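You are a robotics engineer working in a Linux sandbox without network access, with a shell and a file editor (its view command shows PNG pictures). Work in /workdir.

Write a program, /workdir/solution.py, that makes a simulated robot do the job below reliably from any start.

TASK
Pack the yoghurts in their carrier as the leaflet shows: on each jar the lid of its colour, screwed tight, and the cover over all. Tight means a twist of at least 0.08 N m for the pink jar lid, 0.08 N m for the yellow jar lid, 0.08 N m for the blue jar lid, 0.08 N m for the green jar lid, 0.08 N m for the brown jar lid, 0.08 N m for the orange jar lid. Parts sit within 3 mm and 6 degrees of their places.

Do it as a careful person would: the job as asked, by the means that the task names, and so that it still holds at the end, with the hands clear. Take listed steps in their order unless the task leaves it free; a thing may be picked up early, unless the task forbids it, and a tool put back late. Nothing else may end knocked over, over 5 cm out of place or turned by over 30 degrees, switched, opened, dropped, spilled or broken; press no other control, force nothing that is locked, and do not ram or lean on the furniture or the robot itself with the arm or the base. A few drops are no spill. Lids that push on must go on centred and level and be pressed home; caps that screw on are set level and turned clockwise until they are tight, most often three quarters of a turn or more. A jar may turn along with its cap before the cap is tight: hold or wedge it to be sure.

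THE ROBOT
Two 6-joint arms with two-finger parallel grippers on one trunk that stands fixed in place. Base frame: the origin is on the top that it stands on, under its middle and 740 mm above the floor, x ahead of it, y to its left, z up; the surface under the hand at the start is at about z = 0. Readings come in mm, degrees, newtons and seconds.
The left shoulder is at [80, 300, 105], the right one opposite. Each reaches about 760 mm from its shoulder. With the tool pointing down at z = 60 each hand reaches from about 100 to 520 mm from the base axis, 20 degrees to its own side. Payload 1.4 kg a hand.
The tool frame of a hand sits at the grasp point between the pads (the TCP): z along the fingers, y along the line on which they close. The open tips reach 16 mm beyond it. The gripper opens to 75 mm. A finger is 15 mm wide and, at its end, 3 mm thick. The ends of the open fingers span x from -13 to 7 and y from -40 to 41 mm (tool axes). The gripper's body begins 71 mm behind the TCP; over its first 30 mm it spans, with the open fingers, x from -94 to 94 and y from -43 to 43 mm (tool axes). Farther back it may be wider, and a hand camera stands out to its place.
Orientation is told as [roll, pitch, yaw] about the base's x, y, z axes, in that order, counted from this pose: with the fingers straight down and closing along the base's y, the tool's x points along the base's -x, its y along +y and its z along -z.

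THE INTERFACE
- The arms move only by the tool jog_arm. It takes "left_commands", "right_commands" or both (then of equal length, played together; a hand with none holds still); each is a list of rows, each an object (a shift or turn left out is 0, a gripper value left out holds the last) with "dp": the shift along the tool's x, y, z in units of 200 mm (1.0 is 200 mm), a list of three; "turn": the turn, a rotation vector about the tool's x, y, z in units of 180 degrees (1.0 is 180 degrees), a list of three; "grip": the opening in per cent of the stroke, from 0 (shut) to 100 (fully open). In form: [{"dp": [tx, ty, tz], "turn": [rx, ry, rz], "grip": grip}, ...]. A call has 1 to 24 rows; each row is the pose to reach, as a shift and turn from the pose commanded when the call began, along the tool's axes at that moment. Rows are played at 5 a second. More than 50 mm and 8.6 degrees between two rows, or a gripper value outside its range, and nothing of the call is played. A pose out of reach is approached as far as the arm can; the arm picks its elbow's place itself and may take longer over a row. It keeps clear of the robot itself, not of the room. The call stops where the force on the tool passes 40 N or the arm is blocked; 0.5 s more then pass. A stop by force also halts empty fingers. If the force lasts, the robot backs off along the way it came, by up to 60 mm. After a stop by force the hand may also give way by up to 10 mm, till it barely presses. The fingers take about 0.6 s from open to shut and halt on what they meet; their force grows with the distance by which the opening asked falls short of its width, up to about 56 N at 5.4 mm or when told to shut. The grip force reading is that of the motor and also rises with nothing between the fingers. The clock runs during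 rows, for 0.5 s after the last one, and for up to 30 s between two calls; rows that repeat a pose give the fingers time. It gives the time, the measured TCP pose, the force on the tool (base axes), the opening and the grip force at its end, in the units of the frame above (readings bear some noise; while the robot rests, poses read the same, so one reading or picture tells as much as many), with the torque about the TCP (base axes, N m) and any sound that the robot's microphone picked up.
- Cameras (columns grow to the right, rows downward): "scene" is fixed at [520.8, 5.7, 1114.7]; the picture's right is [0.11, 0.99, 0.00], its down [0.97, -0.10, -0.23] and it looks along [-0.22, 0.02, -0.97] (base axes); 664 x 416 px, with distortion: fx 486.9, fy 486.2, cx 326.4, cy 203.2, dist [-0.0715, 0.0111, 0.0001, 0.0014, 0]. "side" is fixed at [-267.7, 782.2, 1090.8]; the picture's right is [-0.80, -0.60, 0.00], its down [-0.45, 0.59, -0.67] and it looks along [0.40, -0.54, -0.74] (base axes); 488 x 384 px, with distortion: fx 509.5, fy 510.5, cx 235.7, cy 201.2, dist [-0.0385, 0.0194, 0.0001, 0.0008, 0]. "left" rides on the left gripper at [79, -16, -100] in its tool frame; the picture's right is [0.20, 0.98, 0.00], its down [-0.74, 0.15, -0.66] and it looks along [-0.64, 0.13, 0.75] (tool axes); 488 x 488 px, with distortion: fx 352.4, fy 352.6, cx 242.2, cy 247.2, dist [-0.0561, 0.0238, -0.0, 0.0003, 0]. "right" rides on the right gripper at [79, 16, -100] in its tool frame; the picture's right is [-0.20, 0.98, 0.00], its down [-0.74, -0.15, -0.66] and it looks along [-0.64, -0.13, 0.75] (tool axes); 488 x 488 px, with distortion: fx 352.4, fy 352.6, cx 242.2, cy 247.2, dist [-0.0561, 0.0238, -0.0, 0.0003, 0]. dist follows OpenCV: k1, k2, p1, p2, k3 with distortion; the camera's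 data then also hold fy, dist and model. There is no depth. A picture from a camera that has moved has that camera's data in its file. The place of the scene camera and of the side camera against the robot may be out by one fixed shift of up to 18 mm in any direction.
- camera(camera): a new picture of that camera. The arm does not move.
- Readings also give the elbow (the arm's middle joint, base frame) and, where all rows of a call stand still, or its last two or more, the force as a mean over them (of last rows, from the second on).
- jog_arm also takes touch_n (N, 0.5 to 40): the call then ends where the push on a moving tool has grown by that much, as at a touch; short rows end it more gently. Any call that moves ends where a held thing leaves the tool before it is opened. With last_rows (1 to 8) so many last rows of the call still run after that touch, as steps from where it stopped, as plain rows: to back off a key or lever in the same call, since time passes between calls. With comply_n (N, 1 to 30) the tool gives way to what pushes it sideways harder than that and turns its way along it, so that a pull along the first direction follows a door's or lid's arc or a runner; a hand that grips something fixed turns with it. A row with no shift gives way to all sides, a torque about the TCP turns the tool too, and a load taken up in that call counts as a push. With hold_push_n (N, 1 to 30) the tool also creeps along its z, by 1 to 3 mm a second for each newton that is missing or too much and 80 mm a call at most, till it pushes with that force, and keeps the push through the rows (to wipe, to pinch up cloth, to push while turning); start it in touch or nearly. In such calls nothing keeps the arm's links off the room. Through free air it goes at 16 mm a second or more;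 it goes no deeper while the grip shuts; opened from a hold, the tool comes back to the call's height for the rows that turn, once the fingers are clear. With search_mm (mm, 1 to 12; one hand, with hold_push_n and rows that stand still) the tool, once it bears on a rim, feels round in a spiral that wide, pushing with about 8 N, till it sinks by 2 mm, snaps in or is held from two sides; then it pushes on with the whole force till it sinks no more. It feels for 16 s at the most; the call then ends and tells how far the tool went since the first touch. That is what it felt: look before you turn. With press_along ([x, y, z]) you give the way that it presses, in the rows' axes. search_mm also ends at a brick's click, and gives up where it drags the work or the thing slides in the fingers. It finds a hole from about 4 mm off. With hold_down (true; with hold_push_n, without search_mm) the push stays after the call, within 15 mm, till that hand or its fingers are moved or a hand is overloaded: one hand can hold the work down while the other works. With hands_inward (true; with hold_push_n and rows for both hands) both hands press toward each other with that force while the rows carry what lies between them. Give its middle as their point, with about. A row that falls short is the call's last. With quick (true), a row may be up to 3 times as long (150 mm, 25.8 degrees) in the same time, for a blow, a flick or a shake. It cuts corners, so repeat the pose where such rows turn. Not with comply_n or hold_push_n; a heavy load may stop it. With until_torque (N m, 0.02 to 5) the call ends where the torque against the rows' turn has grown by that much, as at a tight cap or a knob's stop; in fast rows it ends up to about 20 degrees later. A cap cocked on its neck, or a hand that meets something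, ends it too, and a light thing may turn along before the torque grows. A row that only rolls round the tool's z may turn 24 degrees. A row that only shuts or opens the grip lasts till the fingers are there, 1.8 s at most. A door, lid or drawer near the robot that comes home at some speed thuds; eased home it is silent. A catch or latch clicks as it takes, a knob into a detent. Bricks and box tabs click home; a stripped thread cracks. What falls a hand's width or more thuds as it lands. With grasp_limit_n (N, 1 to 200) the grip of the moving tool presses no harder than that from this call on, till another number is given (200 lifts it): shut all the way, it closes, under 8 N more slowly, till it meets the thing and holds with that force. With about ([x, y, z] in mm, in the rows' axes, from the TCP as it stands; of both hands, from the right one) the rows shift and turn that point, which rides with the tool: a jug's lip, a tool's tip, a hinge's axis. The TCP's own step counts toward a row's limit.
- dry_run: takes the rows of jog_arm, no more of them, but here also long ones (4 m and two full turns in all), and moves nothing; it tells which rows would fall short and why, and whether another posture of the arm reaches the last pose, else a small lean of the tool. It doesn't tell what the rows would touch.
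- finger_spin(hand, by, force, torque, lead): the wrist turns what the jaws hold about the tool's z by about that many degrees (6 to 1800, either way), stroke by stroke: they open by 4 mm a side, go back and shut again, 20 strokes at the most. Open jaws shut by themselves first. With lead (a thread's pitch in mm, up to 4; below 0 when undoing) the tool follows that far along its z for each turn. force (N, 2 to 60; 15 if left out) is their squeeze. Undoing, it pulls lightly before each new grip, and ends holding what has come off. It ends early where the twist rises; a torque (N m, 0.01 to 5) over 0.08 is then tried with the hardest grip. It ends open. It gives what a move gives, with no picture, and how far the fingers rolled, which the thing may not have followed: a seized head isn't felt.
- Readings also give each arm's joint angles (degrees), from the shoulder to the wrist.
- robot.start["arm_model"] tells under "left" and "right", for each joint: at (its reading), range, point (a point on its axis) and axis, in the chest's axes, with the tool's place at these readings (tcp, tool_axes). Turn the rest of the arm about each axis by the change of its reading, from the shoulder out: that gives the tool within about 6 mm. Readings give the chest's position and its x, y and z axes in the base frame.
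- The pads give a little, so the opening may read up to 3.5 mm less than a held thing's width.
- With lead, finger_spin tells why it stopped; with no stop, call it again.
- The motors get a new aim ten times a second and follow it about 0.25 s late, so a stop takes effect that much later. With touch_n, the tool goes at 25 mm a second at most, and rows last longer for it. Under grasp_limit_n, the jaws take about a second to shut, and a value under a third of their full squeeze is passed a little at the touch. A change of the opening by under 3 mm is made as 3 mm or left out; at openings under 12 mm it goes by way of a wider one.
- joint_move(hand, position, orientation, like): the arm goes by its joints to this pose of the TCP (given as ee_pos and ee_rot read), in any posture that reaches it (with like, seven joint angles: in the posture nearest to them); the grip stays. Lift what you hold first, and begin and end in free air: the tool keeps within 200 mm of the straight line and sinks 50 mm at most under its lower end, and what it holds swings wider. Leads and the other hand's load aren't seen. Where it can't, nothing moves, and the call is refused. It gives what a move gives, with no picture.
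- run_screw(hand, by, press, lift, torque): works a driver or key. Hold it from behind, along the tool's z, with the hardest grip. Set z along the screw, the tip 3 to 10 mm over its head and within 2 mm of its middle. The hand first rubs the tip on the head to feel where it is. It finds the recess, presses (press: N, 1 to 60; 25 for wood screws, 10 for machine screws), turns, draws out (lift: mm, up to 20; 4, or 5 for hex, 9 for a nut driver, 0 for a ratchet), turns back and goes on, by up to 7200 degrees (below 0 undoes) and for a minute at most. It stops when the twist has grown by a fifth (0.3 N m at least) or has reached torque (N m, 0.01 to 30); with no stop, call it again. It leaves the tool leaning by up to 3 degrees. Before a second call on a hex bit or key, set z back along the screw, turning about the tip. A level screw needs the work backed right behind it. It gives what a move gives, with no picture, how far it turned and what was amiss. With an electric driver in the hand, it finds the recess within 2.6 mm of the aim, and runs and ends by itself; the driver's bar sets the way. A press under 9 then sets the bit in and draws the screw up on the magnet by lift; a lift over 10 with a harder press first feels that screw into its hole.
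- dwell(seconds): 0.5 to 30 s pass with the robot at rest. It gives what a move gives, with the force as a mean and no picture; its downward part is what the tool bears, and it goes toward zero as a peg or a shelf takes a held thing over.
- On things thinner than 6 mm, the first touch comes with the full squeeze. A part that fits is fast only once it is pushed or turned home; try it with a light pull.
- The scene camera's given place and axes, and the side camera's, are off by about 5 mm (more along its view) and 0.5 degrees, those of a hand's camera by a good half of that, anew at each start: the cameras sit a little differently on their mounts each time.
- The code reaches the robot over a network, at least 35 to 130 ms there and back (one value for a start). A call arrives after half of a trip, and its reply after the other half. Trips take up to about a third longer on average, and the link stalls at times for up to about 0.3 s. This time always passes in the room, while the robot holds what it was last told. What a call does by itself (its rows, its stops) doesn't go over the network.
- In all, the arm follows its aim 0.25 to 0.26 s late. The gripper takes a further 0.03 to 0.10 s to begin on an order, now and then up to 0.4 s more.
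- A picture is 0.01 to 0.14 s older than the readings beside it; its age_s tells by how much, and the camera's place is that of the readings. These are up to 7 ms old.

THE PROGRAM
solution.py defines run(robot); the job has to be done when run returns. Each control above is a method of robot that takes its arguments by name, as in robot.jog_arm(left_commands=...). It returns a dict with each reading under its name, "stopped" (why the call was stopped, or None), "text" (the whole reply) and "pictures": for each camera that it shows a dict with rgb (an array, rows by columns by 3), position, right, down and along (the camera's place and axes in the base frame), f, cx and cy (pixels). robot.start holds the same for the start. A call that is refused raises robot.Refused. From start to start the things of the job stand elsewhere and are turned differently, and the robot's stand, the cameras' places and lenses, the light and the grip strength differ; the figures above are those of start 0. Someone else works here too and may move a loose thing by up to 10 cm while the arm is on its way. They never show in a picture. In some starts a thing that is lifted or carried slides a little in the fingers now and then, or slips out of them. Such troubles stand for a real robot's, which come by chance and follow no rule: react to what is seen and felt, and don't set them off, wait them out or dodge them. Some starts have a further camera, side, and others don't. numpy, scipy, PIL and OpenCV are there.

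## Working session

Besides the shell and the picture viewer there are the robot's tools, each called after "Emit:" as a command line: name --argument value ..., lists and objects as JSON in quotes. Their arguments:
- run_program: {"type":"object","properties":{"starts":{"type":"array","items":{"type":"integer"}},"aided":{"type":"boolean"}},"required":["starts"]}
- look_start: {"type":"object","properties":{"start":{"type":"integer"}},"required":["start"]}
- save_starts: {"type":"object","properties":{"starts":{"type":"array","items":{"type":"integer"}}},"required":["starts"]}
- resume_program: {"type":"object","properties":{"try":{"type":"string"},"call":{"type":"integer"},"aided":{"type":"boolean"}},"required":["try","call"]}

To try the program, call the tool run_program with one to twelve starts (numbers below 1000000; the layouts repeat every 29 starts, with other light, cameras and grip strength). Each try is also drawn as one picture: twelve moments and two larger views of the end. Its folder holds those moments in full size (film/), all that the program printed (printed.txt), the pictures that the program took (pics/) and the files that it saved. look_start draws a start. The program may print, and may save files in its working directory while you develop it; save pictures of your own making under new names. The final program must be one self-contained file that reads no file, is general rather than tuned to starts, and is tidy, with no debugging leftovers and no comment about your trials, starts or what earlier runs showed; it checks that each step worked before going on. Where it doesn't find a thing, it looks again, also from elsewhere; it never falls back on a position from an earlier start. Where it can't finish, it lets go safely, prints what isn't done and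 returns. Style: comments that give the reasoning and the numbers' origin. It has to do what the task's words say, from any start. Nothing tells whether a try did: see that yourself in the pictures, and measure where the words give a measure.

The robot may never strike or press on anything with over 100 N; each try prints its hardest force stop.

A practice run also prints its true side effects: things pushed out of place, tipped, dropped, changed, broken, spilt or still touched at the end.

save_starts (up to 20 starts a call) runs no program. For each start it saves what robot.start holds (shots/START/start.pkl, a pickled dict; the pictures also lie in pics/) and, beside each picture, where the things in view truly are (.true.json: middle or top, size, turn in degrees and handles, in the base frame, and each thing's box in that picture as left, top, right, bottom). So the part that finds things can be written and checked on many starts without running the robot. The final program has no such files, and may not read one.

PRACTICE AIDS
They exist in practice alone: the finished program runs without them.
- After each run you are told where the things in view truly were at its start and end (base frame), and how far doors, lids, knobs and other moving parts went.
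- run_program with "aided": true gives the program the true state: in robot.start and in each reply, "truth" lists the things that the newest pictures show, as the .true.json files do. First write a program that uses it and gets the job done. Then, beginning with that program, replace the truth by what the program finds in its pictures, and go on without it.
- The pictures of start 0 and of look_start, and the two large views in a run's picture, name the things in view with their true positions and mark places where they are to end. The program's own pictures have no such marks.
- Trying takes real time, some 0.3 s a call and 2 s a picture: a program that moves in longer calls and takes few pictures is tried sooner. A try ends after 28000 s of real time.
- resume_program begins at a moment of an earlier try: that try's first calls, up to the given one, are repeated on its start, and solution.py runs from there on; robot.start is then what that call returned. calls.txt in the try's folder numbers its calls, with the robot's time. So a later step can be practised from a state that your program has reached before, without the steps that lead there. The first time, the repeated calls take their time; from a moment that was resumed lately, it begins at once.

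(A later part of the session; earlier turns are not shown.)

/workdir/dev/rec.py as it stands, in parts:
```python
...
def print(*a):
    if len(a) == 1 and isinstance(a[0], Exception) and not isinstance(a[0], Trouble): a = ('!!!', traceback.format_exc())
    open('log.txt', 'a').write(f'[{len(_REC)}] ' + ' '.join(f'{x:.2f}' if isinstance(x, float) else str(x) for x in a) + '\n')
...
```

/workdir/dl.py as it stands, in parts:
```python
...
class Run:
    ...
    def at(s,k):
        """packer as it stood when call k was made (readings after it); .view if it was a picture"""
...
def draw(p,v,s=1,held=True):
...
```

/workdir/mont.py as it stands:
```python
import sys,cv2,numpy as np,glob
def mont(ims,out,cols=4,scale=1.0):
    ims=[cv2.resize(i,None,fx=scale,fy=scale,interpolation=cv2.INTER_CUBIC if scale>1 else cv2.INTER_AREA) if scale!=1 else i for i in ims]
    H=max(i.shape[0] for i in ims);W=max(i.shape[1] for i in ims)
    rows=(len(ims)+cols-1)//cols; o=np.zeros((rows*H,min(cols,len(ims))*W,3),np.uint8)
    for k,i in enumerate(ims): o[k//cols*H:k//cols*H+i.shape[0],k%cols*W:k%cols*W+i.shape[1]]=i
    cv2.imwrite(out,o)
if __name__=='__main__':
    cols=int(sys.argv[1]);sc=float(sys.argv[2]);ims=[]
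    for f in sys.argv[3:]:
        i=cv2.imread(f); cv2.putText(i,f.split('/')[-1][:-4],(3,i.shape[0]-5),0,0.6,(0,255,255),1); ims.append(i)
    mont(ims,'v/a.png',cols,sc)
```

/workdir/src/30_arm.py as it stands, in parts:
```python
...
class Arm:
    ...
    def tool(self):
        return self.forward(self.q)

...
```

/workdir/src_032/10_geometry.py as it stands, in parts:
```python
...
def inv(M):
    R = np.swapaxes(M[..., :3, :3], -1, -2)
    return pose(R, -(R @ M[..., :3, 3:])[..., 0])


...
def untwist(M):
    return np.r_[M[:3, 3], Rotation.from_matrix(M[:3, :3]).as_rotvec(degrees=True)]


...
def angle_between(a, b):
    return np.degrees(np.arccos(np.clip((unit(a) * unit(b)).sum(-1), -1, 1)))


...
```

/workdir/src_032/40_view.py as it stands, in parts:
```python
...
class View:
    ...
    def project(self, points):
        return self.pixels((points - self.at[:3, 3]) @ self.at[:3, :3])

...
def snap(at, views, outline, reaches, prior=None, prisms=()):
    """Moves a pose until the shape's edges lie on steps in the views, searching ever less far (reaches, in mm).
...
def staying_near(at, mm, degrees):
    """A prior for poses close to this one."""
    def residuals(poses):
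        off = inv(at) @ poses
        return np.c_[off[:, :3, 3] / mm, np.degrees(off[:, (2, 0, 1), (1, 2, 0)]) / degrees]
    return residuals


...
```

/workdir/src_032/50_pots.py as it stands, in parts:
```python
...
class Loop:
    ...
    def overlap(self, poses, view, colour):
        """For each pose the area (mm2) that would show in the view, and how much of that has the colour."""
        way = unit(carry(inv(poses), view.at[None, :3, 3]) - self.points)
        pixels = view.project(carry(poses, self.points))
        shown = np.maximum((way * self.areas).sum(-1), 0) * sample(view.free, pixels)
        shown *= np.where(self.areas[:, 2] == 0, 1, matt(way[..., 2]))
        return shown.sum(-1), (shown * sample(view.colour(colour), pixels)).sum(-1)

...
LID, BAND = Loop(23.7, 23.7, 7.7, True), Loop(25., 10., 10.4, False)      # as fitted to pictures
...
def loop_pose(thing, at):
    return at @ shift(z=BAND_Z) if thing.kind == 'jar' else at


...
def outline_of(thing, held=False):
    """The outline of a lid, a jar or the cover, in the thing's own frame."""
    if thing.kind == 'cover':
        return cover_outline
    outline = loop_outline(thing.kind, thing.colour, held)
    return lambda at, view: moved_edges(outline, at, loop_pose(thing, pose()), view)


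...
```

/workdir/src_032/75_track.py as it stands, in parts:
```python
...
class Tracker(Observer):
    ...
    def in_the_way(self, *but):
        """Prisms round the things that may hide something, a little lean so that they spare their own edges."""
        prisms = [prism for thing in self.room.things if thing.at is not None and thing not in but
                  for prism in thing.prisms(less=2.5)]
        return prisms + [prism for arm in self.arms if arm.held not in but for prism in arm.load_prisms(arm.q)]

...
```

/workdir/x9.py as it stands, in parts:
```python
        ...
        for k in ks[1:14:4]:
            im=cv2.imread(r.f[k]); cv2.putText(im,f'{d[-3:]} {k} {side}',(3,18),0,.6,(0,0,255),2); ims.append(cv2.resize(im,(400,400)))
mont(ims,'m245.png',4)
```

```bash
cd /workdir && rg(){ echo "== $1"; awk -F'[][]' -v a=$2 -v b=$3 '$2>=a && $2<=b' runs/034_start$1/log.txt | cut -c1-230; }; rg 406 71 160; rg 407 85 145; rg 408 212 275; rg 416 74 135; rg 418 200 260
```

```text
== 406
[71] find ['cover', 'pink jar', 'yellow jar']
[71] survey -> 
[71] pack ==== pink jar real 570 cpu 90 mem 319
[76] locate -> 2 views brown jar [211.  81.  52.] tilt 1 err [-4.  1.  2.] truetilt 0
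[79] locate -> 1 views pink jar [164. 319.  50.] tilt 13 err [-5. -3.  7.] truetilt 14
[80] take left pitch 15 h -10 askew 12
[83] the pink jar is not where it was
[89] locate -> 2 views pink jar [167. 322.  48.] tilt 14 err [-2. -0.  5.] truetilt 14
[92] locate -> 1 views pink jar [170. 320.  48.] tilt 20 err [ 1. -2.  5.] truetilt 14
[93] take left pitch 15 h -10 askew 12
[97] the pink jar is not where it was
[103] locate -> 2 views pink jar [165. 322.  49.] tilt 16 err [-4.  0.  6.] truetilt 14
[106] locate -> 1 views pink jar [162. 320.  51.] tilt 14 err [-7. -2.  8.] truetilt 14
[107] take left pitch 15 h -10 askew 12
[119] track_held -> not seen
[119] take -> w 50.0 pitch 15 h -11 grip [  2.8   0.  -10.2] pink jar [171. 324. 101.] tilt 5 err [-4. -1.  8.] truetilt 19
[119] set_down [252.5 370.   49.5] tilt 0
[121] track_held -> not seen
[131] locate -> 1 views pink jar [258. 372.  50.] tilt 0 err [-4.  0.  0.] truetilt 0
[132] take left pitch 15 h 16 askew 0
[134] the pink jar is not where it was
[139] locate -> 2 views pink jar [258. 372.  50.] tilt 1 err [-4.  0.  0.] truetilt 0
[142] locate -> 1 views pink jar [257. 374.  51.] tilt 1 err [-5.  2.  1.] truetilt 0
[143] take left pitch -15 h 16 askew 0
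[153] take -> w 49.7 pitch -15 h 14 grip [ 1.8 -0.  13.5] pink jar [250. 364.  99.] tilt 2 err [-2.  0.  2.] truetilt 1
[155] look_at_work -> off seat [-15.  -23.5  95.7] tilt 3.8 yaw 0.6 grip [ 1.9 -0.1 13.2] pitch -15 h 13 | true off seat [-15.  -24.   95.5] yaw 1 tilt 4
[160] look_at_work -> off seat [-0.5 -1.  41.4] tilt 0.2 yaw -0.1 grip [ 1.8 -0.  13.4] pitch -15 h 13 | true off seat [-1.  -1.  40.5] yaw 0 tilt 1
== 407
[86] locate -> 2 views blue jar [252. 258.  48.] tilt 0 err [-2. -5. -2.] truetilt 0
[91] locate -> 2 views brown lid [ 546. -272.   16.] tilt 27 err [-3. -1. -2.] truetilt 25
[95] locate -> 1 views pink jar [231. 353.  48.] tilt 0 err [-3. -5. -2.] truetilt 0
[96] take left pitch 15 h 16 askew 0
[98] the pink jar is not where it was
[102] locate -> 2 views pink jar [231. 355.  49.] tilt 0 err [-3. -3. -1.] truetilt 0
[105] locate -> 1 views pink jar [230. 355.  50.] tilt 0 err [-4. -3. -0.] truetilt 0
[106] take left pitch 15 h 16 askew 0
[108] the pink jar is not where it was
[112] locate -> 2 views pink jar [232. 354.  48.] tilt 0 err [-2. -4. -2.] truetilt 0
[115] locate -> 1 views pink jar [230. 354.  50.] tilt 0 err [-4. -4. -0.] truetilt 0
[116] take left pitch 15 h 16 askew 0
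[126] track_held -> not seen
[126] take -> w 49.7 pitch 15 h 17 grip [-3.8  0.  16.6] pink jar [234. 343.  99.] tilt 0 err [-4. -3.  1.] truetilt 0
[129] track_held -> not seen
[129] look_at_work -> off seat [-18.8 -29.   91.3] tilt 3.5 yaw 0.7 grip [-3.8  0.  16.6] pitch 15 h 17 | true off seat [-18.  -27.   90.5] yaw 0 tilt 3
[134] track_held -> not seen
[134] look_at_work -> off seat [ 0.8 -0.1 40.3] tilt 0.8 yaw -0.1 grip [-3.8  0.  16.6] pitch 15 h 17 | true off seat [ 1.   1.  37.5] yaw 0 tilt 1
[135] sink -> at [-0.4 -1.2 19. ] tilt 0.3 yaw 0.1 F [0.2, -0.3, -1.5]
[140] the pink jar is not seen in its pocket
[144] locate -> 2 views pink jar [403.  98.  52.] tilt 1 err [-0. -3. -4.] truetilt 0
[144] pack -> True true off seat [1.  1.  0.5] yaw 0 tilt 0
[144] pack ==== yellow jar real 867 cpu 126 mem 322
== 408
   pink jar [228. 351.  51.] tilt 0 err [-3. -1.  1.] truetilt 0 doubted
[214] pack -> True true off seat [-0.6 -1.7  0.5] yaw 0 tilt 0
[214] pack ==== brown jar real 1030 cpu 119 mem 315
[217] locate -> 1 views brown jar [154. 295.  39.] tilt 0 err [-4.  3.  1.] truetilt 0
[218] take left pitch 30 h 4 askew 30
[221] the brown jar is not where it was
[226] locate -> 2 views brown jar [151. 295.  41.] tilt 0 err [-7.  3.  3.] truetilt 0
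[229] locate -> 1 views brown jar [150. 296.  39.] tilt 0 err [-8.  4.  1.] truetilt 0
[230] take left pitch 30 h 12 askew 30
[234] the brown jar is not where it was
[239] locate -> 2 views brown jar [151. 294.  41.] tilt 0 err [-7.  2.  3.] truetilt 0
[242] locate -> 1 views brown jar [151. 296.  40.] tilt 0 err [-7.  4.  2.] truetilt 0
[243] take left pitch 30 h -2 askew 30
[256] track_held -> not seen
[256] take -> w 60.4 pitch 30 h -2 grip [5.4 0.  0.3] brown jar [171. 309.  83.] tilt 1 err [-3. -0.  2.] truetilt 1
[256] set_down [252.5 220.   49.5] tilt 0
[259] track_held -> not seen
[268] locate -> 1 views brown jar [257. 221.  50.] tilt 0 err [-4. -0. -0.] truetilt 0
[269] take left pitch 0 h 16 askew 0
== 416
[77] locate -> 2 views blue jar [136. 435.  28.] tilt 89 err [-3. -1.  3.] truetilt 90
[81] locate -> 1 views pink jar [161. 318.  38.] tilt 0 err [-6.  7.  0.] truetilt 0
[82] take left pitch 15 h 4 askew 15
[85] the pink jar is not where it was
[90] locate -> 2 views pink jar [163. 317.  39.] tilt 0 err [-4.  6.  1.] truetilt 0
[93] locate -> 1 views pink jar [162. 317.  38.] tilt 0 err [-5.  6.  0.] truetilt 0
[94] take left pitch 15 h 4 askew 30
[97] the pink jar is not where it was
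[102] locate -> 2 views pink jar [162. 318.  38.] tilt 0 err [-5.  7.  0.] truetilt 0
[105] locate -> 1 views pink jar [162. 318.  38.] tilt 0 err [-5.  7.  0.] truetilt 0
[106] take left pitch 15 h 4 askew 30
[118] track_held -> not seen
[118] take -> w 60.2 pitch 15 h 3 grip [-0.3  0.   3.5] pink jar [170. 326.  89.] tilt 0 err [0. 2. 1.] truetilt 0
[118] set_down [252.5 357.5  49.5] tilt 0
[129] locate -> 1 views pink jar [254. 357.  50.] tilt 1 err [-3. -2. -0.] truetilt 0
[130] take left pitch 0 h 16 askew 0
== 418
[200] pack -> True true off seat [-1.   0.   0.5] yaw 0 tilt 0
[200] pack ==== brown jar real 1139 cpu 144 mem 311
[206] locate -> 2 views brown jar [173. 368.  44.] tilt 15 err [-5. -3.  0.] truetilt 17
[207] take left pitch 30 h 4 askew 0
[209] the brown jar is not where it was
[214] locate -> 2 views brown jar [173. 369.  46.] tilt 17 err [-5. -2.  2.] truetilt 17
[217] locate -> 1 views brown jar [174. 367.  46.] tilt 16 err [-4. -4.  2.] truetilt 17
[218] take left pitch 30 h 4 askew 0
[220] the brown jar is not where it was
[225] locate -> 2 views brown jar [173. 368.  44.] tilt 15 err [-5. -3.  0.] truetilt 17
[230] locate -> 2 views brown jar [174. 369.  44.] tilt 16 err [-4. -2.  0.] truetilt 17
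[231] take left pitch 30 h 4 askew 0
[241] track_held -> not seen
[241] take -> w 49.7 pitch 30 h 5 grip [-2.7  0.   3.7] brown jar [178. 355.  90.] tilt 15 err [-4. -1. -0.] truetilt 17
[241] set_down [302.5 307.5  49.5] tilt 0
[243] track_held -> not seen
[253] locate -> 1 views brown jar [302. 310.  50.] tilt 1 err [-5.  0. -0.] truetilt 0
[254] take left pitch -15 h 16 askew 0
```

```bash
cd /workdir && cat src/75_track.py
```

```text
# ---------------------------------------------------------------- knowing where the things are

class Tracker(Observer):
    """Finds the things, and checks in every picture that they are still where they were."""

    def in_the_way(self, *but):
        """Prisms round the things that may hide something, a little lean so that they spare their own edges."""
        prisms = [prism for thing in self.room.things if thing.at is not None and thing not in but
                  for prism in thing.prisms(less=2.5)]
        return prisms + [prism for arm in self.arms if arm.held not in but for prism in arm.load_prisms(arm.q)]

    def survey(self):
        self.wake()
        views = self.calibrate_on_carrier()
        for view in self.sweep(self.table_cells(), earlier=list(views)):
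            views.append(view)
            self.note_carrier(view, search=False)
        self.recalibrate(views)
        self.sightings.clear()
        self.room.board = see_board(views)
        self.room.leaflets, self.room.right_edge = see_leaflets(views, self.room.board), see_right_edge(views)
        self.find([thing for thing in self.room.things if thing.at is None], views)

    def resting(self, thing, at):
        """A prior for a thing that seems to stand flat, or None. Only on the board's rim is a slight tilt real."""
        floor, to_rim = (value[0] for value in self.room.floor_under(at[None, :3, 3]))
        height = floor + {'jar': JAR_HALF[2], 'lid': LID_HALF, 'cover': COVER_HALF[2]}[thing.kind]
        if tilt(at) > (14 if to_rim > 36 else 8) or at[2, 3] > height + 14:
            return None
        spread = 2.5 if to_rim > 6 else 12
        return lambda poses: np.c_[np.degrees(poses[:, :2, 2]), (poses[:, 2, 3] - height) / spread]

    def track(self, thing, views):
        """Updates a loose thing's pose, if the last of these views shows it about where it was."""
        prisms = self.in_the_way(thing)
        at, share = refit(thing, thing.at, views, self.resting(thing, thing.at), prisms)
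        if share > .45:
            thing.at, thing.doubted = thing.alike(at, thing.at), False
        return share > .45

    def packed(self):
        return [thing for thing in self.room.things if thing.seat is not None]

    def laden_outline(self, at, view):
        """What is packed hides some of the carrier's edges, but has edges of its own."""
        parts = [edges for thing in self.packed() for edges in moved_edges(outline_of(thing), at, thing.seat, view)]
        for edges in parts:
            edges.weight *= .5
        return carrier_outline(at, view) + parts

    def put_carrier(self, at):
        self.carrier.at = at
        for thing in self.packed():
            thing.at = at @ thing.seat

    def track_carrier(self, view):
        """Refines the carrier's pose from whatever shows of it, and tells whether nothing speaks against it.

        From one posture to the next an arm finds it within 1.5 mm and half a degree of the same place."""
        arm = view.arm
        self.put_carrier(arm.landmark)
        at, support = snap(arm.landmark, [view], self.laden_outline, (7, 5, 3, 2, 2),
                           staying_near(arm.landmark, 1.5, .5), self.in_the_way(self.carrier))
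        on_steps, seen = support[0]
        if on_steps < .45 * (seen - 15):
            return False
        self.put_carrier(at)
        arm.landmark = arm.landmark @ twist(untwist(inv(arm.landmark) @ at) * on_steps / (on_steps + 100))
        return True

    def search_carrier(self, view):
        """Looks for the carrier anywhere in a view, and tells whether it is there."""
        others = self.in_the_way(self.carrier, *self.packed())
        at = see_carrier(view, view.arm.landmark, True, outline=self.laden_outline, prisms=lambda at: others + [
            prism for thing in self.packed() for prism in thing.prisms(at @ thing.seat, 2.5)])
        if at is None:
            return False
        moved = untwist(inv(view.arm.landmark) @ at)
        if norm(moved[:2]) > 3 or abs(moved[5]) > 1:
            for arm in self.arms:
                arm.landmark = arm.landmark @ shift(*moved[:2]) @ turn(2, moved[5])
        self.put_carrier(view.arm.landmark)
        return True

    def track_held(self, view):
        """Updates the pose of the held lid or jar in the hand, where it may have slid or swung between the pads."""
        arm, thing = view.arm, view.arm.held
        across, play = (thing.side_held(arm.grip), 1.5) if arm.holds_squarely else (arm.grip[1, :3], 8)

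        def colour_at(grips, loops):
            return np.array(loops[thing.kind].overlap(loop_pose(thing, view.tool @ grips), view, thing.colour))

        def size(grips):
            return (norm(arm.grip[:3, 3] - view.eye[:3, 3]) / norm(grips[..., :3, 3] - view.eye[:3, 3])) ** 2

        def fit(grip, reaches):
            def between_pads(poses):
                now = inv(view.tool) @ poses
                return np.c_[now[:, 1, 3] / 1.5, np.degrees(now[:, 1, :3] - across) / play,
                             (now[:, :3, 3] - grip[:3, 3]) / 5, np.degrees(now[:, :3, 2] - grip[:3, 2]) / 5]

            at, share = refit(thing, view.tool @ grip, [view], between_pads, reaches=reaches, held=True)
            grip = inv(view.tool) @ at
            shown, coloured = colour_at(grip, SIDES)
            return share * coloured / (shown + 30) * min(size(grip), 1), grip

        worth, grip = fit(arm.grip, (3, 2, 1.5, 1, 1))
        if worth < .65:
            slips = np.array(combinations(*[np.arange(-21, 22, 3)] * 2, np.arange(-40, 41, 8)))
            grips = shift(slips[0], 0, slips[1]) @ pose(p=arm.grip[:3, 3]) @ turn(1, slips[2]) @ pose(arm.grip[:3, :3])
            gain = size(grips) * ([-.5, 1] @ (colour_at(grips, SIDES) + colour_at(grips, LOOPS)))
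            gain -= [1, 1, .25] @ slips ** 2 / 12
            worth += .03
            for count in range(24):
                best = np.argmax(gain)
                gain[[1, 1, .2] @ (slips - slips[:, [best]]) ** 2 < 50] = -np.inf
                worth, grip = max((worth, grip), fit(grips[best], (4, 3, 2, 1, 1)), key=lambda fit: fit[0])
                if worth > .72 - count / 200:
                    break
        if norm(untwist(inv(grip) @ arm.grip)[:5]) > 3:         # the prior has held it back
            worth, grip = max((worth - .05, grip), fit(grip, (3, 2, 1, 1)), key=lambda fit: fit[0])
        if worth > .5:
            arm.grip = thing.alike(grip, arm.grip)
        return worth > .5

    def track_cover(self, view, guess, swing_axis=None):
        """The pose of the cover over the carrier, or None. The guess rests on the other arm's calibration, and
        the cover may have swung between that arm's pads."""
        def fit(start):
            at, support = snap(start, [view], hovering_outline(self.carrier.at), (10, 7, 4, 2.5, 1.5, 1.5),
                               staying_near(start, 4, 1.5), self.in_the_way(self.cover))
            return support[0, 0] / (support[0, 1] + 6), at

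        share, at = fit(guess)
        if share < .65 and swing_axis is not None:
            swings = swing_axis @ shift(*combinations((-10, 0, 10), [0], (0, 7))) @ turn(1, np.c_[[-12, -6, 0, 6, 12]])
            fits = [fit(start) for start in (swings @ inv(swing_axis) @ guess).reshape(-1, 4, 4)]
            share, at = max([(share + .05, at)] + fits, key=lambda fit: fit[0])
        return at if share > .45 else None

    def notice(self, view):
        """Doubts the things that should show plainly in this view and don't."""
        for thing in self.room.things if self.room.board is not None else ():
            if thing.at is None or thing.seat is not None or thing.doubted or thing.doubts > 1:
                continue
            if norm(thing.at[:3, 3] - view.at[:3, 3]) > 400:
                continue
            prisms = self.in_the_way(thing)
            if thing.kind in LOOPS:
                at, loop = loop_pose(thing, thing.at), LOOPS[thing.kind]
                shown, coloured = loop.overlap(at, view, thing.colour)
                plain = shown > 450 and not hidden(view, carry(at, loop.ring[::4]), prisms).any()
                gone = plain and coloured < .2 * shown
            else:
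                outline = cover_outline if thing is self.cover else carrier_outline
                on_steps, seen = snap(thing.at, [view], outline, (5, 3, 1.5), level_prior(2), prisms)[1][0]
                gone = seen > (50 if thing is self.cover else 120) and on_steps < .4 * seen
            if gone:
                thing.doubt()

    def look_closely(self, place, thing, unlike=(), arm=None):
        """A view of a thing at a place, from a side unlike the given camera positions, by this arm if it can."""
        large = thing.kind not in LOOPS
        points = sunflower(12) * 125 + np.outer(np.resize([-45, 45], 12), UP) if large else sunflower(12) * 42
        points = place + np.r_[np.zeros((1, 3)), points]
        axis = UP if thing.at is None else thing.at[:3, 2]
        options = []
        for candidate in self.free_arms():
            q, cost = self.viewpoints(candidate, [place], (260, 310, 360) if large else (180, 215, 250, 300, 360))
            if len(q):
                shows, way = self.in_sight(candidate, q, points, [thing])
                cost += 10 * (1 - shows.mean(1)) + (norm(way[:, 0]) / (260 if large else 170)) ** 2
                cost += 4 * crowding(np.sin(np.radians(angle_between(way[:, 0], axis))), .7)
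                cost += sum(3 * crowding(angle_between(way[:, 0], camera - place), 45) for camera in unlike)
                options.append((candidate, q, cost + (norm(q - candidate.q) / 200) ** 2 + 2 * (candidate is not arm)))
        for option in sorted(options, key=lambda option: option[2].min()):
            view = self.look_from(*option)
            if view:
                return [view]
        return []

    def look_twice(self, place, thing, arm=None):
        views = self.look_closely(place, thing, arm=arm)
        return views + self.look_closely(place, thing, [view.at[:3, 3] for view in views], arm)

    def weigh_mouth(self, jar, at, views):
        """The pose with the mouth at the end that the looks so far speak for. A close look can outweigh them all."""
        jar.evidence = min(jar.evidence + mouth_up(jar.colour, loop_pose(jar, at), views), .18)
        at, jar.evidence = at if jar.evidence >= 0 else upended(at), abs(jar.evidence)
        return at

    def accept(self, thing, worth, at, views):
        if worth <= .35:
            return False
        if thing is not self.cover:
            views = best_views(views, at[:3, 3], thing.colour)
        if thing.kind == 'jar':
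            along = 0 if thing.at is None else thing.at[:3, 2] @ at[:3, 2]
            if abs(along) < .85:
                thing.evidence = .06 * (tilt(at) < 65)
            at = self.weigh_mouth(thing, upended(at) if along <= -.85 else at, views)
        thing.at = at
        self.track(thing, views)
        thing.doubted = worth < .5
        return True

    def identify(self, things, views):
        """Finds these things in the views. Places that have a missing colour but no clear shape get a closer look."""
        if self.cover in things:
            self.accept(self.cover, *see_cover(views, self.room, self.carrier.at), views[-1:])
        unclear = []
        for colour in POCKETS:
            pair = self.lids[colour], self.jars[colour]

            def missing():
                return [thing for thing in pair if thing in things and thing.at is None]

            def known():
                return [thing for thing in pair if thing.at is not None]

            for place in colour_places(views, colour, self.room, known) if missing() else ():
                worth, at, thing = max(((*find_pot(thing, place, views), thing) for thing in missing()),
                                       key=lambda fit: fit[0])
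                if not self.accept(thing, worth, at, views):
                    unclear.append((place, pair))
                if not missing():
                    break
        for place, pair in unclear:
            missing = [thing for thing in pair if thing in things and thing.at is None]
            close = self.look_twice(place, missing[0]) if missing else []
            known = [thing for thing in pair if thing.at is not None]
            for place in colour_places(close, pair[0].colour, self.room, lambda: known):
                worth, at, thing = max(((*find_pot(thing, place, close), thing) for thing in missing),
                                       key=lambda fit: fit[0])
                if self.accept(thing, worth, at, close):
                    break

    def find(self, things, views=(), near=None):
        """Looks for things: in the given views, near a place, and then all over the table, twice."""
        for thing in things:
            thing.at, thing.doubted = None, False
        cells = self.table_cells()
        areas = [cells, cells] if near is None else [cells[norm((cells - near)[:, :2]) < 150], cells, cells]
        views = list(views)
        while True:
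            if views:
                self.identify([thing for thing in things if thing.at is None], views)
            if not areas or all(thing.at is not None for thing in things):
                return
            views = list(self.sweep(areas.pop(0), 2.))

    def find_carrier_again(self):
        tried, self.carrier.doubted = [], False
        for way in 0, 0, 100, 100, 100:
            place = self.carrier.at[:3, 3] + way * rot(2, 120 * len(tried))[:, 0]
            for view in self.look_closely(place, self.carrier, tried):
                if self.search_carrier(view):
                    return
                tried.append(view.at[:3, 3])
        raise Trouble('the carrier was not found again')

    def locate(self, thing, arm=None, unlike=()):
        """Makes sure of a loose thing's pose by looking at it anew, and gives the views that show it."""
        for _ in range(2):
            if thing.at is None:
                self.find([thing])
            if thing.at is None:
                break
            before = thing.at
            views = self.look_closely(before[:3, 3], thing, unlike, arm)
            sure = views and not thing.doubted and (thing.kind != 'jar' or tilt(before) < 30)
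            if sure and self.track(thing, views) and norm(untwist(inv(before) @ thing.at)) < 9:
                return views
            views += self.look_closely(before[:3, 3], thing, [view.at[:3, 3] for view in views], arm)
            if views:
                fit = fit_cover(before, views) if thing is self.cover else find_pot(thing, before[:3, 3], views)
                if self.accept(thing, *fit, views):
                    thing.doubted = False
                    thing.doubts *= norm((thing.at - before)[:3, 3]) < 15
                    return views
            self.find([thing], views, before[:3, 3])
            if thing.at is not None and norm((thing.at - before)[:3, 3]) < 10:          # it is just hard to see
                thing.doubted = False
                return views
        thing.losses += 1
        raise Trouble(f'the {thing.name} was not found')

    def review(self):
        """Looks after the things that are in doubt."""
        for thing in self.room.things:
            if thing.doubted and thing is self.carrier:
                self.find_carrier_again()
            elif thing.doubted and thing.at is not None:
                self.locate(thing)
```

```bash
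cd /workdir && cat src/50_pots.py
```

```text
# ---------------------------------------------------------------- seeing lids and jars
# A lid is seen by its colour. The glass of a jar hardly shows, so a jar is seen by its label band. Both are a loop
# round their z axis, the lid's closed by two faces.

BAND_Z = 5.2                                    # the band's middle lies this far above the jar's


def matt(cosine):
    """1 where a lid's flat face shows its colour, 0 where it is seen at such a slant that it only gleams."""
    return np.clip((abs(cosine) - .25) / .15, 0, 1)


class Loop:
    def __init__(self, half, corner, half_height, closed):
        self.half_height = half_height
        flat, arc = 2 * (half - corner), np.pi / 2 * corner
        quarter, gone = combinations(range(4), (np.arange(14) + .5) / 14 * (flat + arc))
        self.normals = rot(2, 90 * quarter + np.degrees(np.maximum(gone - flat, 0) / corner))[..., 0]
        sides = rot(2, 90 * quarter)
        self.ring = flat / 2 * sides[..., 0] + (np.minimum(gone, flat) - flat / 2)[:, None] * sides[..., 1]
        self.ring += corner * self.normals
        # The skin: points, and their normals made as long as the area that each stands for. The rows miss the text.
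        area = (flat + arc) / 7 * half_height / 2
        skin = [(self.ring[k % 2::2] + z * half_height * UP, area * self.normals[k % 2::2])
                for k, z in enumerate((-.8, -.4, .4, .8))]
        for end in (UP, -UP) if closed else ():
            skin.append((half * sunflower(50) + half_height * end, np.tile(np.pi * half ** 2 / 50 * end, (50, 1))))
        self.points, self.areas = (np.concatenate(part) for part in zip(*skin))

    def overlap(self, poses, view, colour):
        """For each pose the area (mm2) that would show in the view, and how much of that has the colour."""
        way = unit(carry(inv(poses), view.at[None, :3, 3]) - self.points)
        pixels = view.project(carry(poses, self.points))
        shown = np.maximum((way * self.areas).sum(-1), 0) * sample(view.free, pixels)
        shown *= np.where(self.areas[:, 2] == 0, 1, matt(way[..., 2]))
        return shown.sum(-1), (shown * sample(view.colour(colour), pixels)).sum(-1)

    def rim(self, end, at, view, least):
        """The part of the upper (end 1) or lower rim where the side faces the camera."""
        ring = self.ring + end * self.half_height * UP
        keep = facing(at, view, ring, self.normals) > least
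        return ring[keep], np.cross(self.normals[keep], UP), np.tile(-end * UP, (keep.sum(), 1))

    def flanks(self, at, view):
        """The two lines at which the side turns away from the camera."""
        side = facing(at, view, self.ring, self.normals)
        k = np.flatnonzero((side > 0) != (np.roll(side, 1) > 0))
        k = np.repeat(k - (abs(side[k - 1]) < abs(side[k])), 4)
        heights = np.resize([-.75, -.45, .45, .75], len(k)) * self.half_height
        return self.ring[k] + np.outer(heights, UP), np.tile(UP, (len(k), 1)), -self.normals[k]


def sunflower(count):
    """Points spread evenly over the unit disc."""
    k = np.arange(count) + .5
    return rot(2, 137.5 * k)[..., 0] * np.sqrt(k / count)[:, None]


LID, BAND = Loop(23.7, 23.7, 7.7, True), Loop(25., 10., 10.4, False)      # as fitted to pictures
LOOPS = {'lid': LID, 'jar': BAND}
SIDES = {'lid': Loop(23.75, 23.75, 7.9, False), 'jar': BAND}                # for held things; a lid's face may gleam


def loop_outline(kind, colour, held=False):
    def band(at, view):
        return [Edges(*part, view.colour(colour), .06, sharp=True)
                for part in (BAND.rim(1, at, view, .2), BAND.rim(-1, at, view, .2), BAND.flanks(at, view))]

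    def lid(at, view):
        """The ribbed side mirrors what is round it, so it is the flat face that counts most. Close by, in the hand,
        the flanks tell the distance."""
        loop, cosine = (SIDES if held else LOOPS)['lid'], facing(at, view, np.zeros(3), UP)[0]
        end, image = np.copysign(1, cosine), view.colour(colour)
        ring = loop.ring + end * loop.half_height * UP
        far = facing(at, view, ring, loop.normals) <= .1
        face = image if matt(cosine) > .7 else view.free
        if held:
            face = view.likeness(view.project(carry(at, ring * (.4, .4, 1))))
        return [Edges(ring[far], np.cross(loop.normals[far], UP), -loop.normals[far], face, .06, sharp=True),
                Edges(*loop.rim(end, at, view, .1), image, .06, sharp=True),
                Edges(*loop.rim(-end, at, view, .1), image, .06, .5, sharp=True),
                Edges(*loop.flanks(at, view), image, .06, .7 if held else .5, sharp=not held)]

    return lid if kind == 'lid' else band


def colour_round(places, view, colour):
    """The area (mm2) of this colour that shows within 42 mm of each place, and the share of that disc in sight."""
    way = unit(places - view.at[:3, 3])
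    across = unit(np.cross(way, view.at[:3, 0]))
    disc = 42 * sunflower(160)[:, :2] @ np.stack([across, np.cross(way, across)], 1)
    pixels = view.project(places[:, None] + disc)
    free = sample(view.free, pixels)
    return np.pi * 42 ** 2 * (free * sample(view.colour(colour), pixels)).mean(1), free.mean(1)


def patches(view, colour):
    """The rays through the middles of the patches of a colour that are large enough for a lid or a band."""
    mask = cv2.morphologyEx((view.colour(colour) * view.free > .5).astype(np.uint8), cv2.MORPH_OPEN, np.ones((3, 3)))
    _, _, stats, middles = cv2.connectedComponentsWithStats(mask)
    if len(middles) < 2:
        return np.zeros((0, 3))
    distance = norm(view.on_level(middles[1:], 30) - view.at[:3, 3])
    large = (stats[1:, cv2.CC_STAT_AREA] * (distance / view.focal[0]) ** 2 > 130) & (distance < 650)
    return unit(view.rays(middles[1:]))[large]


def sharpness(view, places):
    return np.minimum(1, 300 / norm(places - view.at[:3, 3])) ** 2


def colour_places(views, colour, room, known):
    """Yields places on the table where the views show this colour, the most agreed on first.

    Each patch is put at the height at which most other views have a patch too. That weeds out the leaflets'
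    pictures. Patches in line with a yielded place, or with one of the known things (which may grow), are spent."""
    found = [(k, ray) for k, view in enumerate(views) for ray in patches(view, colour) if ray[2] < -.2]
    if not found:
        return
    owner, rays = (np.array(part) for part in zip(*found))
    eyes, z = np.array([views[k].at[:3, 3] for k in owner]), np.arange(10., 200, 10)
    places = eyes[:, None] + rays[:, None] * ((z - eyes[:, 2:]) / rays[:, 2:])[..., None]
    votes = np.tile(-abs(z - 35) / 400, (len(rays), 1))
    for k, view in enumerate(views):
        off_ray = norm(np.cross(places[:, :, None] - view.at[:3, 3], rays[owner == k])).min(-1, initial=1e3)
        hit = np.exp(-.5 * (off_ray / 14) ** 2)
        votes += sharpness(view, places[:, 3:4]) * (hit - .3 * (1 - hit) * sample(view.free, view.project(places)))
    places, votes = places[np.arange(len(rays)), votes.argmax(1)], votes.max(1)
    votes[~room.on_table(places) | (places[:, 2] > 115)] = 0
    for _ in range(5):
        for thing in known():
            votes[norm(np.cross(thing.at[:3, 3] - eyes, rays)) < 38] = 0
        if votes.max() <= .1:
            return
        place = places[np.argmax(votes)]
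        yield place
        votes[norm(np.cross(place - eyes, rays)) < 28] = 0


def agreement(kind, colour, at, views):
    """How well a loop at this pose and the colour near it cover each other, from 0 to 1, and the area (mm2) that
    this rests on."""
    both = either = 0
    for view in views:
        shown, coloured = LOOPS[kind].overlap(at, view, colour)
        weight = sharpness(view, at[:3, 3])
        both += 2 * weight * coloured
        either += weight * (shown + colour_round(at[None, :3, 3], view, colour)[0][0])
    return both / max(either, 1), either / 2


def search_loop(kind, colour, place, views):
    """The loop's pose near a place, by breeding poses: those that cover most colour and least else live on."""
    random = np.random.default_rng(0)

    def jiggled(poses, mm, degrees):
        turns = Rotation.from_rotvec(random.normal(0, degrees, (len(poses), 3)), degrees=True).as_matrix()
        return poses @ pose(turns, random.normal(0, mm, (len(poses), 3)))

    poses = np.r_[jiggled(np.tile(pose(p=place), (150, 1, 1)), 7, 10) @ turn(2, random.uniform(0, 90, 150)),
                  jiggled(np.tile(pose(p=place), (450 if kind == 'jar' else 50, 1, 1)), 7, 90)]
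    for size in 1, .8, .6, .5, .4, .3, .2, .15:
        gain = 0
        for view in views:
            shown, coloured = LOOPS[kind].overlap(poses, view, colour)
            nearer = norm(place - view.at[:3, 3]) / norm(poses[:, :3, 3] - view.at[:3, 3])
            gain += sharpness(view, place) * nearer ** 2 * (coloured - .5 * shown)
        best = poses[np.argsort(-gain)[:int(6 + 24 * size)]]
        poses = np.r_[best, jiggled(np.resize(best, (180, 4, 4)), 5 * size, 14 * size)]
    return best[0]


def best_views(views, place, colour, count=6):
    """The views that show a place best, the very best last."""
    worth = []
    for view in views:
        area, share = colour_round(place[None], view, colour)
        worth.append(share[0] ** 2 * np.clip(area[0] / 600, .2, 1) * (300 / norm(place - view.at[:3, 3])) ** 2)
    return [views[k] for k in np.argsort(worth)[-count:] if worth[k] > .03]


def printed(word):
    """A word as a label has it: bold and 31 mm wide, at 4 pixels to the mm."""
    page = cv2.putText(np.zeros((300, 1200), np.uint8), word, (20, 200), cv2.FONT_HERSHEY_SIMPLEX, 4, 255, 18)
    x, y, width, height = cv2.boundingRect(page)
    ink = cv2.resize(page[y:y + height, x:x + width], (124, 124 * height // width), interpolation=cv2.INTER_AREA)
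    return cv2.GaussianBlur(np.pad(ink, 3).astype(np.float32), (0, 0), 1.2)


# What each of a band's four faces says: in white, and on yellow in black.
WORDS = {'pink': printed('STRAWBERRY'), 'yellow': -printed('LEMON'), 'blue': printed('BLUEBERRY'),
         'green': printed('GOOSEBERRY'), 'brown': printed('CHOCOLATE'), 'orange': printed('APRICOT')}


def mouth_up(colour, band, views):
    """How much better the label's word matches if the jar's mouth lies along the band's +z than along its -z.

    A legible word matches by 0.6 to 0.85, and by 0.1 to 0.4 less when it is turned over."""
    across, up = np.meshgrid(np.arange(-80, 81) / 4, np.arange(28, -29, -1) / 4)
    points, evidence = np.stack([np.zeros_like(up), across, up], -1), 0
    for view, face in itertools.product(views, band @ turn(2, np.arange(0, 360, 90)) @ shift(25)):
        if facing(face, view, np.zeros(3), np.array([1, 0, 0]))[0] > .3:
            label = sample(view.rgb.astype(np.float32), view.project(carry(face, points))).mean(2)
            upright, turned = (cv2.matchTemplate(image, WORDS[colour], cv2.TM_CCOEFF_NORMED).max()
                               for image in (label, cv2.flip(label, -1)))
            evidence += (upright - turned) * (max(upright, turned) > .5)
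    return evidence


def fit_lid(colour, guess, views):
    """An outline alone leaves a lid's tilt open, so the fit starts from several and the best supported one wins."""
    place = pose(p=guess[:3, 3])
    starts = [place, guess] + [place @ turn(2, way) @ turn(0, 22) for way in range(0, 360, 60)]
    fits = [snap(at, views, loop_outline('lid', colour), (4, 3, 2, 1, 1)) for at in starts]
    at, support = max(fits, key=lambda fit: 2 * fit[1][:, 0].sum() - fit[1][:, 1].sum())
    return (at if at[2, 2] > 0 else at @ turn(0, 180)), support


def fit_jar(colour, band, views):
    """The jar's pose from a guess at its band's, with the mouth taken to be the higher end."""
    band, support = snap(band, views, loop_outline('jar', colour), (4, 3, 2, 1, 1))
    at = band @ shift(z=-BAND_Z)
    return (at if at[2, 2] > 0 else upended(at)), support


def upended(at):
    """The other pose of a jar that has its band in the same place."""
    return at @ shift(z=2 * BAND_Z) @ turn(0, 180)


def loop_pose(thing, at):
    return at @ shift(z=BAND_Z) if thing.kind == 'jar' else at


def merit(thing, at, support, views):
    """From 0 to 1; true fits reach 0.4 to 0.9, and a lid's shape on a jar or a jar's on a lid mostly under 0.3."""
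    cover, area = agreement(thing.kind, thing.colour, loop_pose(thing, at), views)
    on_steps, seen = support.sum(0)
    return cover * on_steps / (seen + 15) * area / (area + 150) * (-5 < at[2, 3] < 140)


def find_pot(thing, place, views):
    """The merit and the pose of a lid or jar near a place. Where glare misleads the search, its last pose helps."""
    chosen, fits = best_views(views, place, thing.colour), [(0, None)]
    guesses = [search_loop(thing.kind, thing.colour, place, chosen)] if chosen else []
    for guess in guesses + ([] if thing.at is None else [loop_pose(thing, thing.at)]):
        chosen = best_views(views, guess[:3, 3], thing.colour)
        if agreement(thing.kind, thing.colour, guess, chosen)[0] >= .45:
            at, support = (fit_lid if thing.kind == 'lid' else fit_jar)(thing.colour, guess, chosen)
            fits.append((merit(thing, at, support, chosen), at))
    return max(fits, key=lambda fit: fit[0])


def outline_of(thing, held=False):
    """The outline of a lid, a jar or the cover, in the thing's own frame."""
    if thing.kind == 'cover':
        return cover_outline
    outline = loop_outline(thing.kind, thing.colour, held)
    return lambda at, view: moved_edges(outline, at, loop_pose(thing, pose()), view)


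def moved_edges(outline, at, within, view):
    """The edges of a shape that sits within another one."""
    parts = outline(at @ within, view)
    for edges in parts:
        edges.points = carry(within, edges.points)
        edges.along, edges.inward = edges.along @ within[:3, :3].T, edges.inward @ within[:3, :3].T
    return parts


def refit(thing, at, views, prior=None, prisms=(), reaches=(8, 6, 5, 4, 3, 2, 1, 1), held=False):
    """Refines a pose that is nearly right. Also gives the share of the outline that the last view bears out."""
    at, support = snap(at, views, outline_of(thing, held), reaches, prior, prisms)
    return at, support[-1, 0] / (support[-1, 1] + 6)
```

```bash
cd /workdir && cat > x29.py <<'E'
from dl import *
ims=[]
for d,ks,name in (('034_start406',(82,96,109,118,133,145),'pink jar'),('034_start407',(97,107,117,125,128,133),'pink jar'),('034_start408',(220,233,245,255),'brown jar'),('034_start416',(84,96,108,117),'pink jar'),('034_start418',(208,219,232,240),'brown jar')):
    r=Run(d)
    for k in ks:
        while r.rec[k]['control']!='camera': k+=1
        p=r.at(k); t=p.by[name]; v=p.view
        a=v.arm; at=t.at if t.at is not None else a.tool@a.grip
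        at2,sup=snap(at,[v],outline_of(t),(8,6,5,4,3,2,1,1),staying_near(at,3,2),p.in_the_way(t))
        sh,co=BAND.overlap(loop_pose(t,at),v,t.colour)
        ang=angle_between(v.at[:3,3]-at[:3,3],at[:3,2])
        print(d,k,r.rec[k]['tag'][-25:],sup[0].round(),round(sh),round(co),'view angle',round(ang),untwist(inv(at)@at2).round(1))
        im=draw(p,v,1); uv=v.project(at[None,:3,3])[0]; x,y=np.clip(uv.astype(int)-120,0,248); c=im[y:y+240,x:x+240].copy(); cv2.putText(c,f'{d[-3:]} {k}',(3,16),0,.55,(0,255,255),2); ims.append(c)
mont(ims,'m258.png',6)
E
python3 x29.py
```

```text
034_start406 82 /pack/fetch/take [ 5. 10.] 215 57 view angle 22 [-0.8  2.2 -0.1  0.3  0.   0.3]
034_start406 96 /pack/fetch/take [ 8. 18.] 216 32 view angle 22 [-2.8  2.5  0.5 -0.4  0.2  0.2]
034_start406 109 /pack/fetch/take [4. 9.] 220 71 view angle 22 [ 0.1  0.1 -0.1  0.1  0.1  0.1]
034_start406 118 /pack/fetch/take [ 4. 25.] 202 0 view angle 27 [-2.3  1.8  0.1  0.1  0.2  0. ]
034_start406 133 /pack/fetch/take [0. 8.] 46 8 view angle 12 [ 0.  0.  0. -0. -0.  0.]
034_start406 146 /pack/fetch/take [37. 40.] 566 547 view angle 43 [ 1.1 -0.1  0.   0.2 -0.3  0.1]
034_start407 97 /pack/fetch/take [0. 8.] 48 1 view angle 12 [0. 0. 0. 0. 0. 0.]
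034_start407 107 /pack/fetch/take [0. 8.] 50 0 view angle 12 [ 0.  0.  0. -0.  0.  0.]
034_start407 117 /pack/fetch/take [2. 8.] 46 30 view angle 12 [ 0.1  0.5 -0.  -0.   0.   0. ]
034_start407 125 /pack/fetch/take [ 9. 12.] 148 112 view angle 21 [-1.1 -0.7 -0.7 -0.1 -0.4 -0.2]
034_start407 128 ack/approach/look_at_work [4. 8.] 159 138 view angle 21 [ 0.3  0.5 -0.  -0.4  0.2  0. ]
034_start407 133 oach/line_up/look_at_work [8. 8.] 157 139 view angle 21 [-1.1  0.4 -0.  -0.5 -0.2  0.1]
034_start408 220 /pack/fetch/take [0. 0.] 0 0 view angle 7 [ 0.  0.  0.  0. -0. -0.]
034_start408 233 /pack/fetch/take [0. 0.] 0 0 view angle 8 [ 0.  0.  0.  0. -0. -0.]
034_start408 246 /pack/fetch/take [0. 8.] 2 0 view angle 9 [ 0.  0.  0.  0. -0. -0.]
034_start408 255 /pack/fetch/take [0. 0.] 0 0 view angle 10 [ 0.  0.  0.  0. -0. -0.]
034_start416 84 /pack/fetch/take [2. 8.] 51 0 view angle 12 [-1.3  0.7  0.   0.   0.   0.1]
034_start416 96 /pack/fetch/take [0. 8.] 44 0 view angle 12 [0. 0. 0. 0. 0. 0.]
034_start416 108 /pack/fetch/take [0. 8.] 44 0 view angle 12 [-0.  0.  0.  0.  0.  0.]
034_start416 117 /pack/fetch/take [4. 4.] 156 136 view angle 23 [-1.4  2.5 -0.  -0.6 -0.3 -0.1]
034_start418 208 /pack/fetch/take [0. 0.] 0 0 view angle 6 [ 0.  0.  0. -0. -0. -0.]
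034_start418 219 /pack/fetch/take [0. 0.] 0 0 view angle 6 [ 0.  0.  0.  0. -0. -0.]
034_start418 232 /pack/fetch/take [0. 0.] 0 0 view angle 6 [ 0.  0.  0.  0. -0. -0.]
034_start418 240 /pack/fetch/take [0. 0.] 0 0 view angle 11 [ 0.  0.  0.  0. -0. -0.]
```

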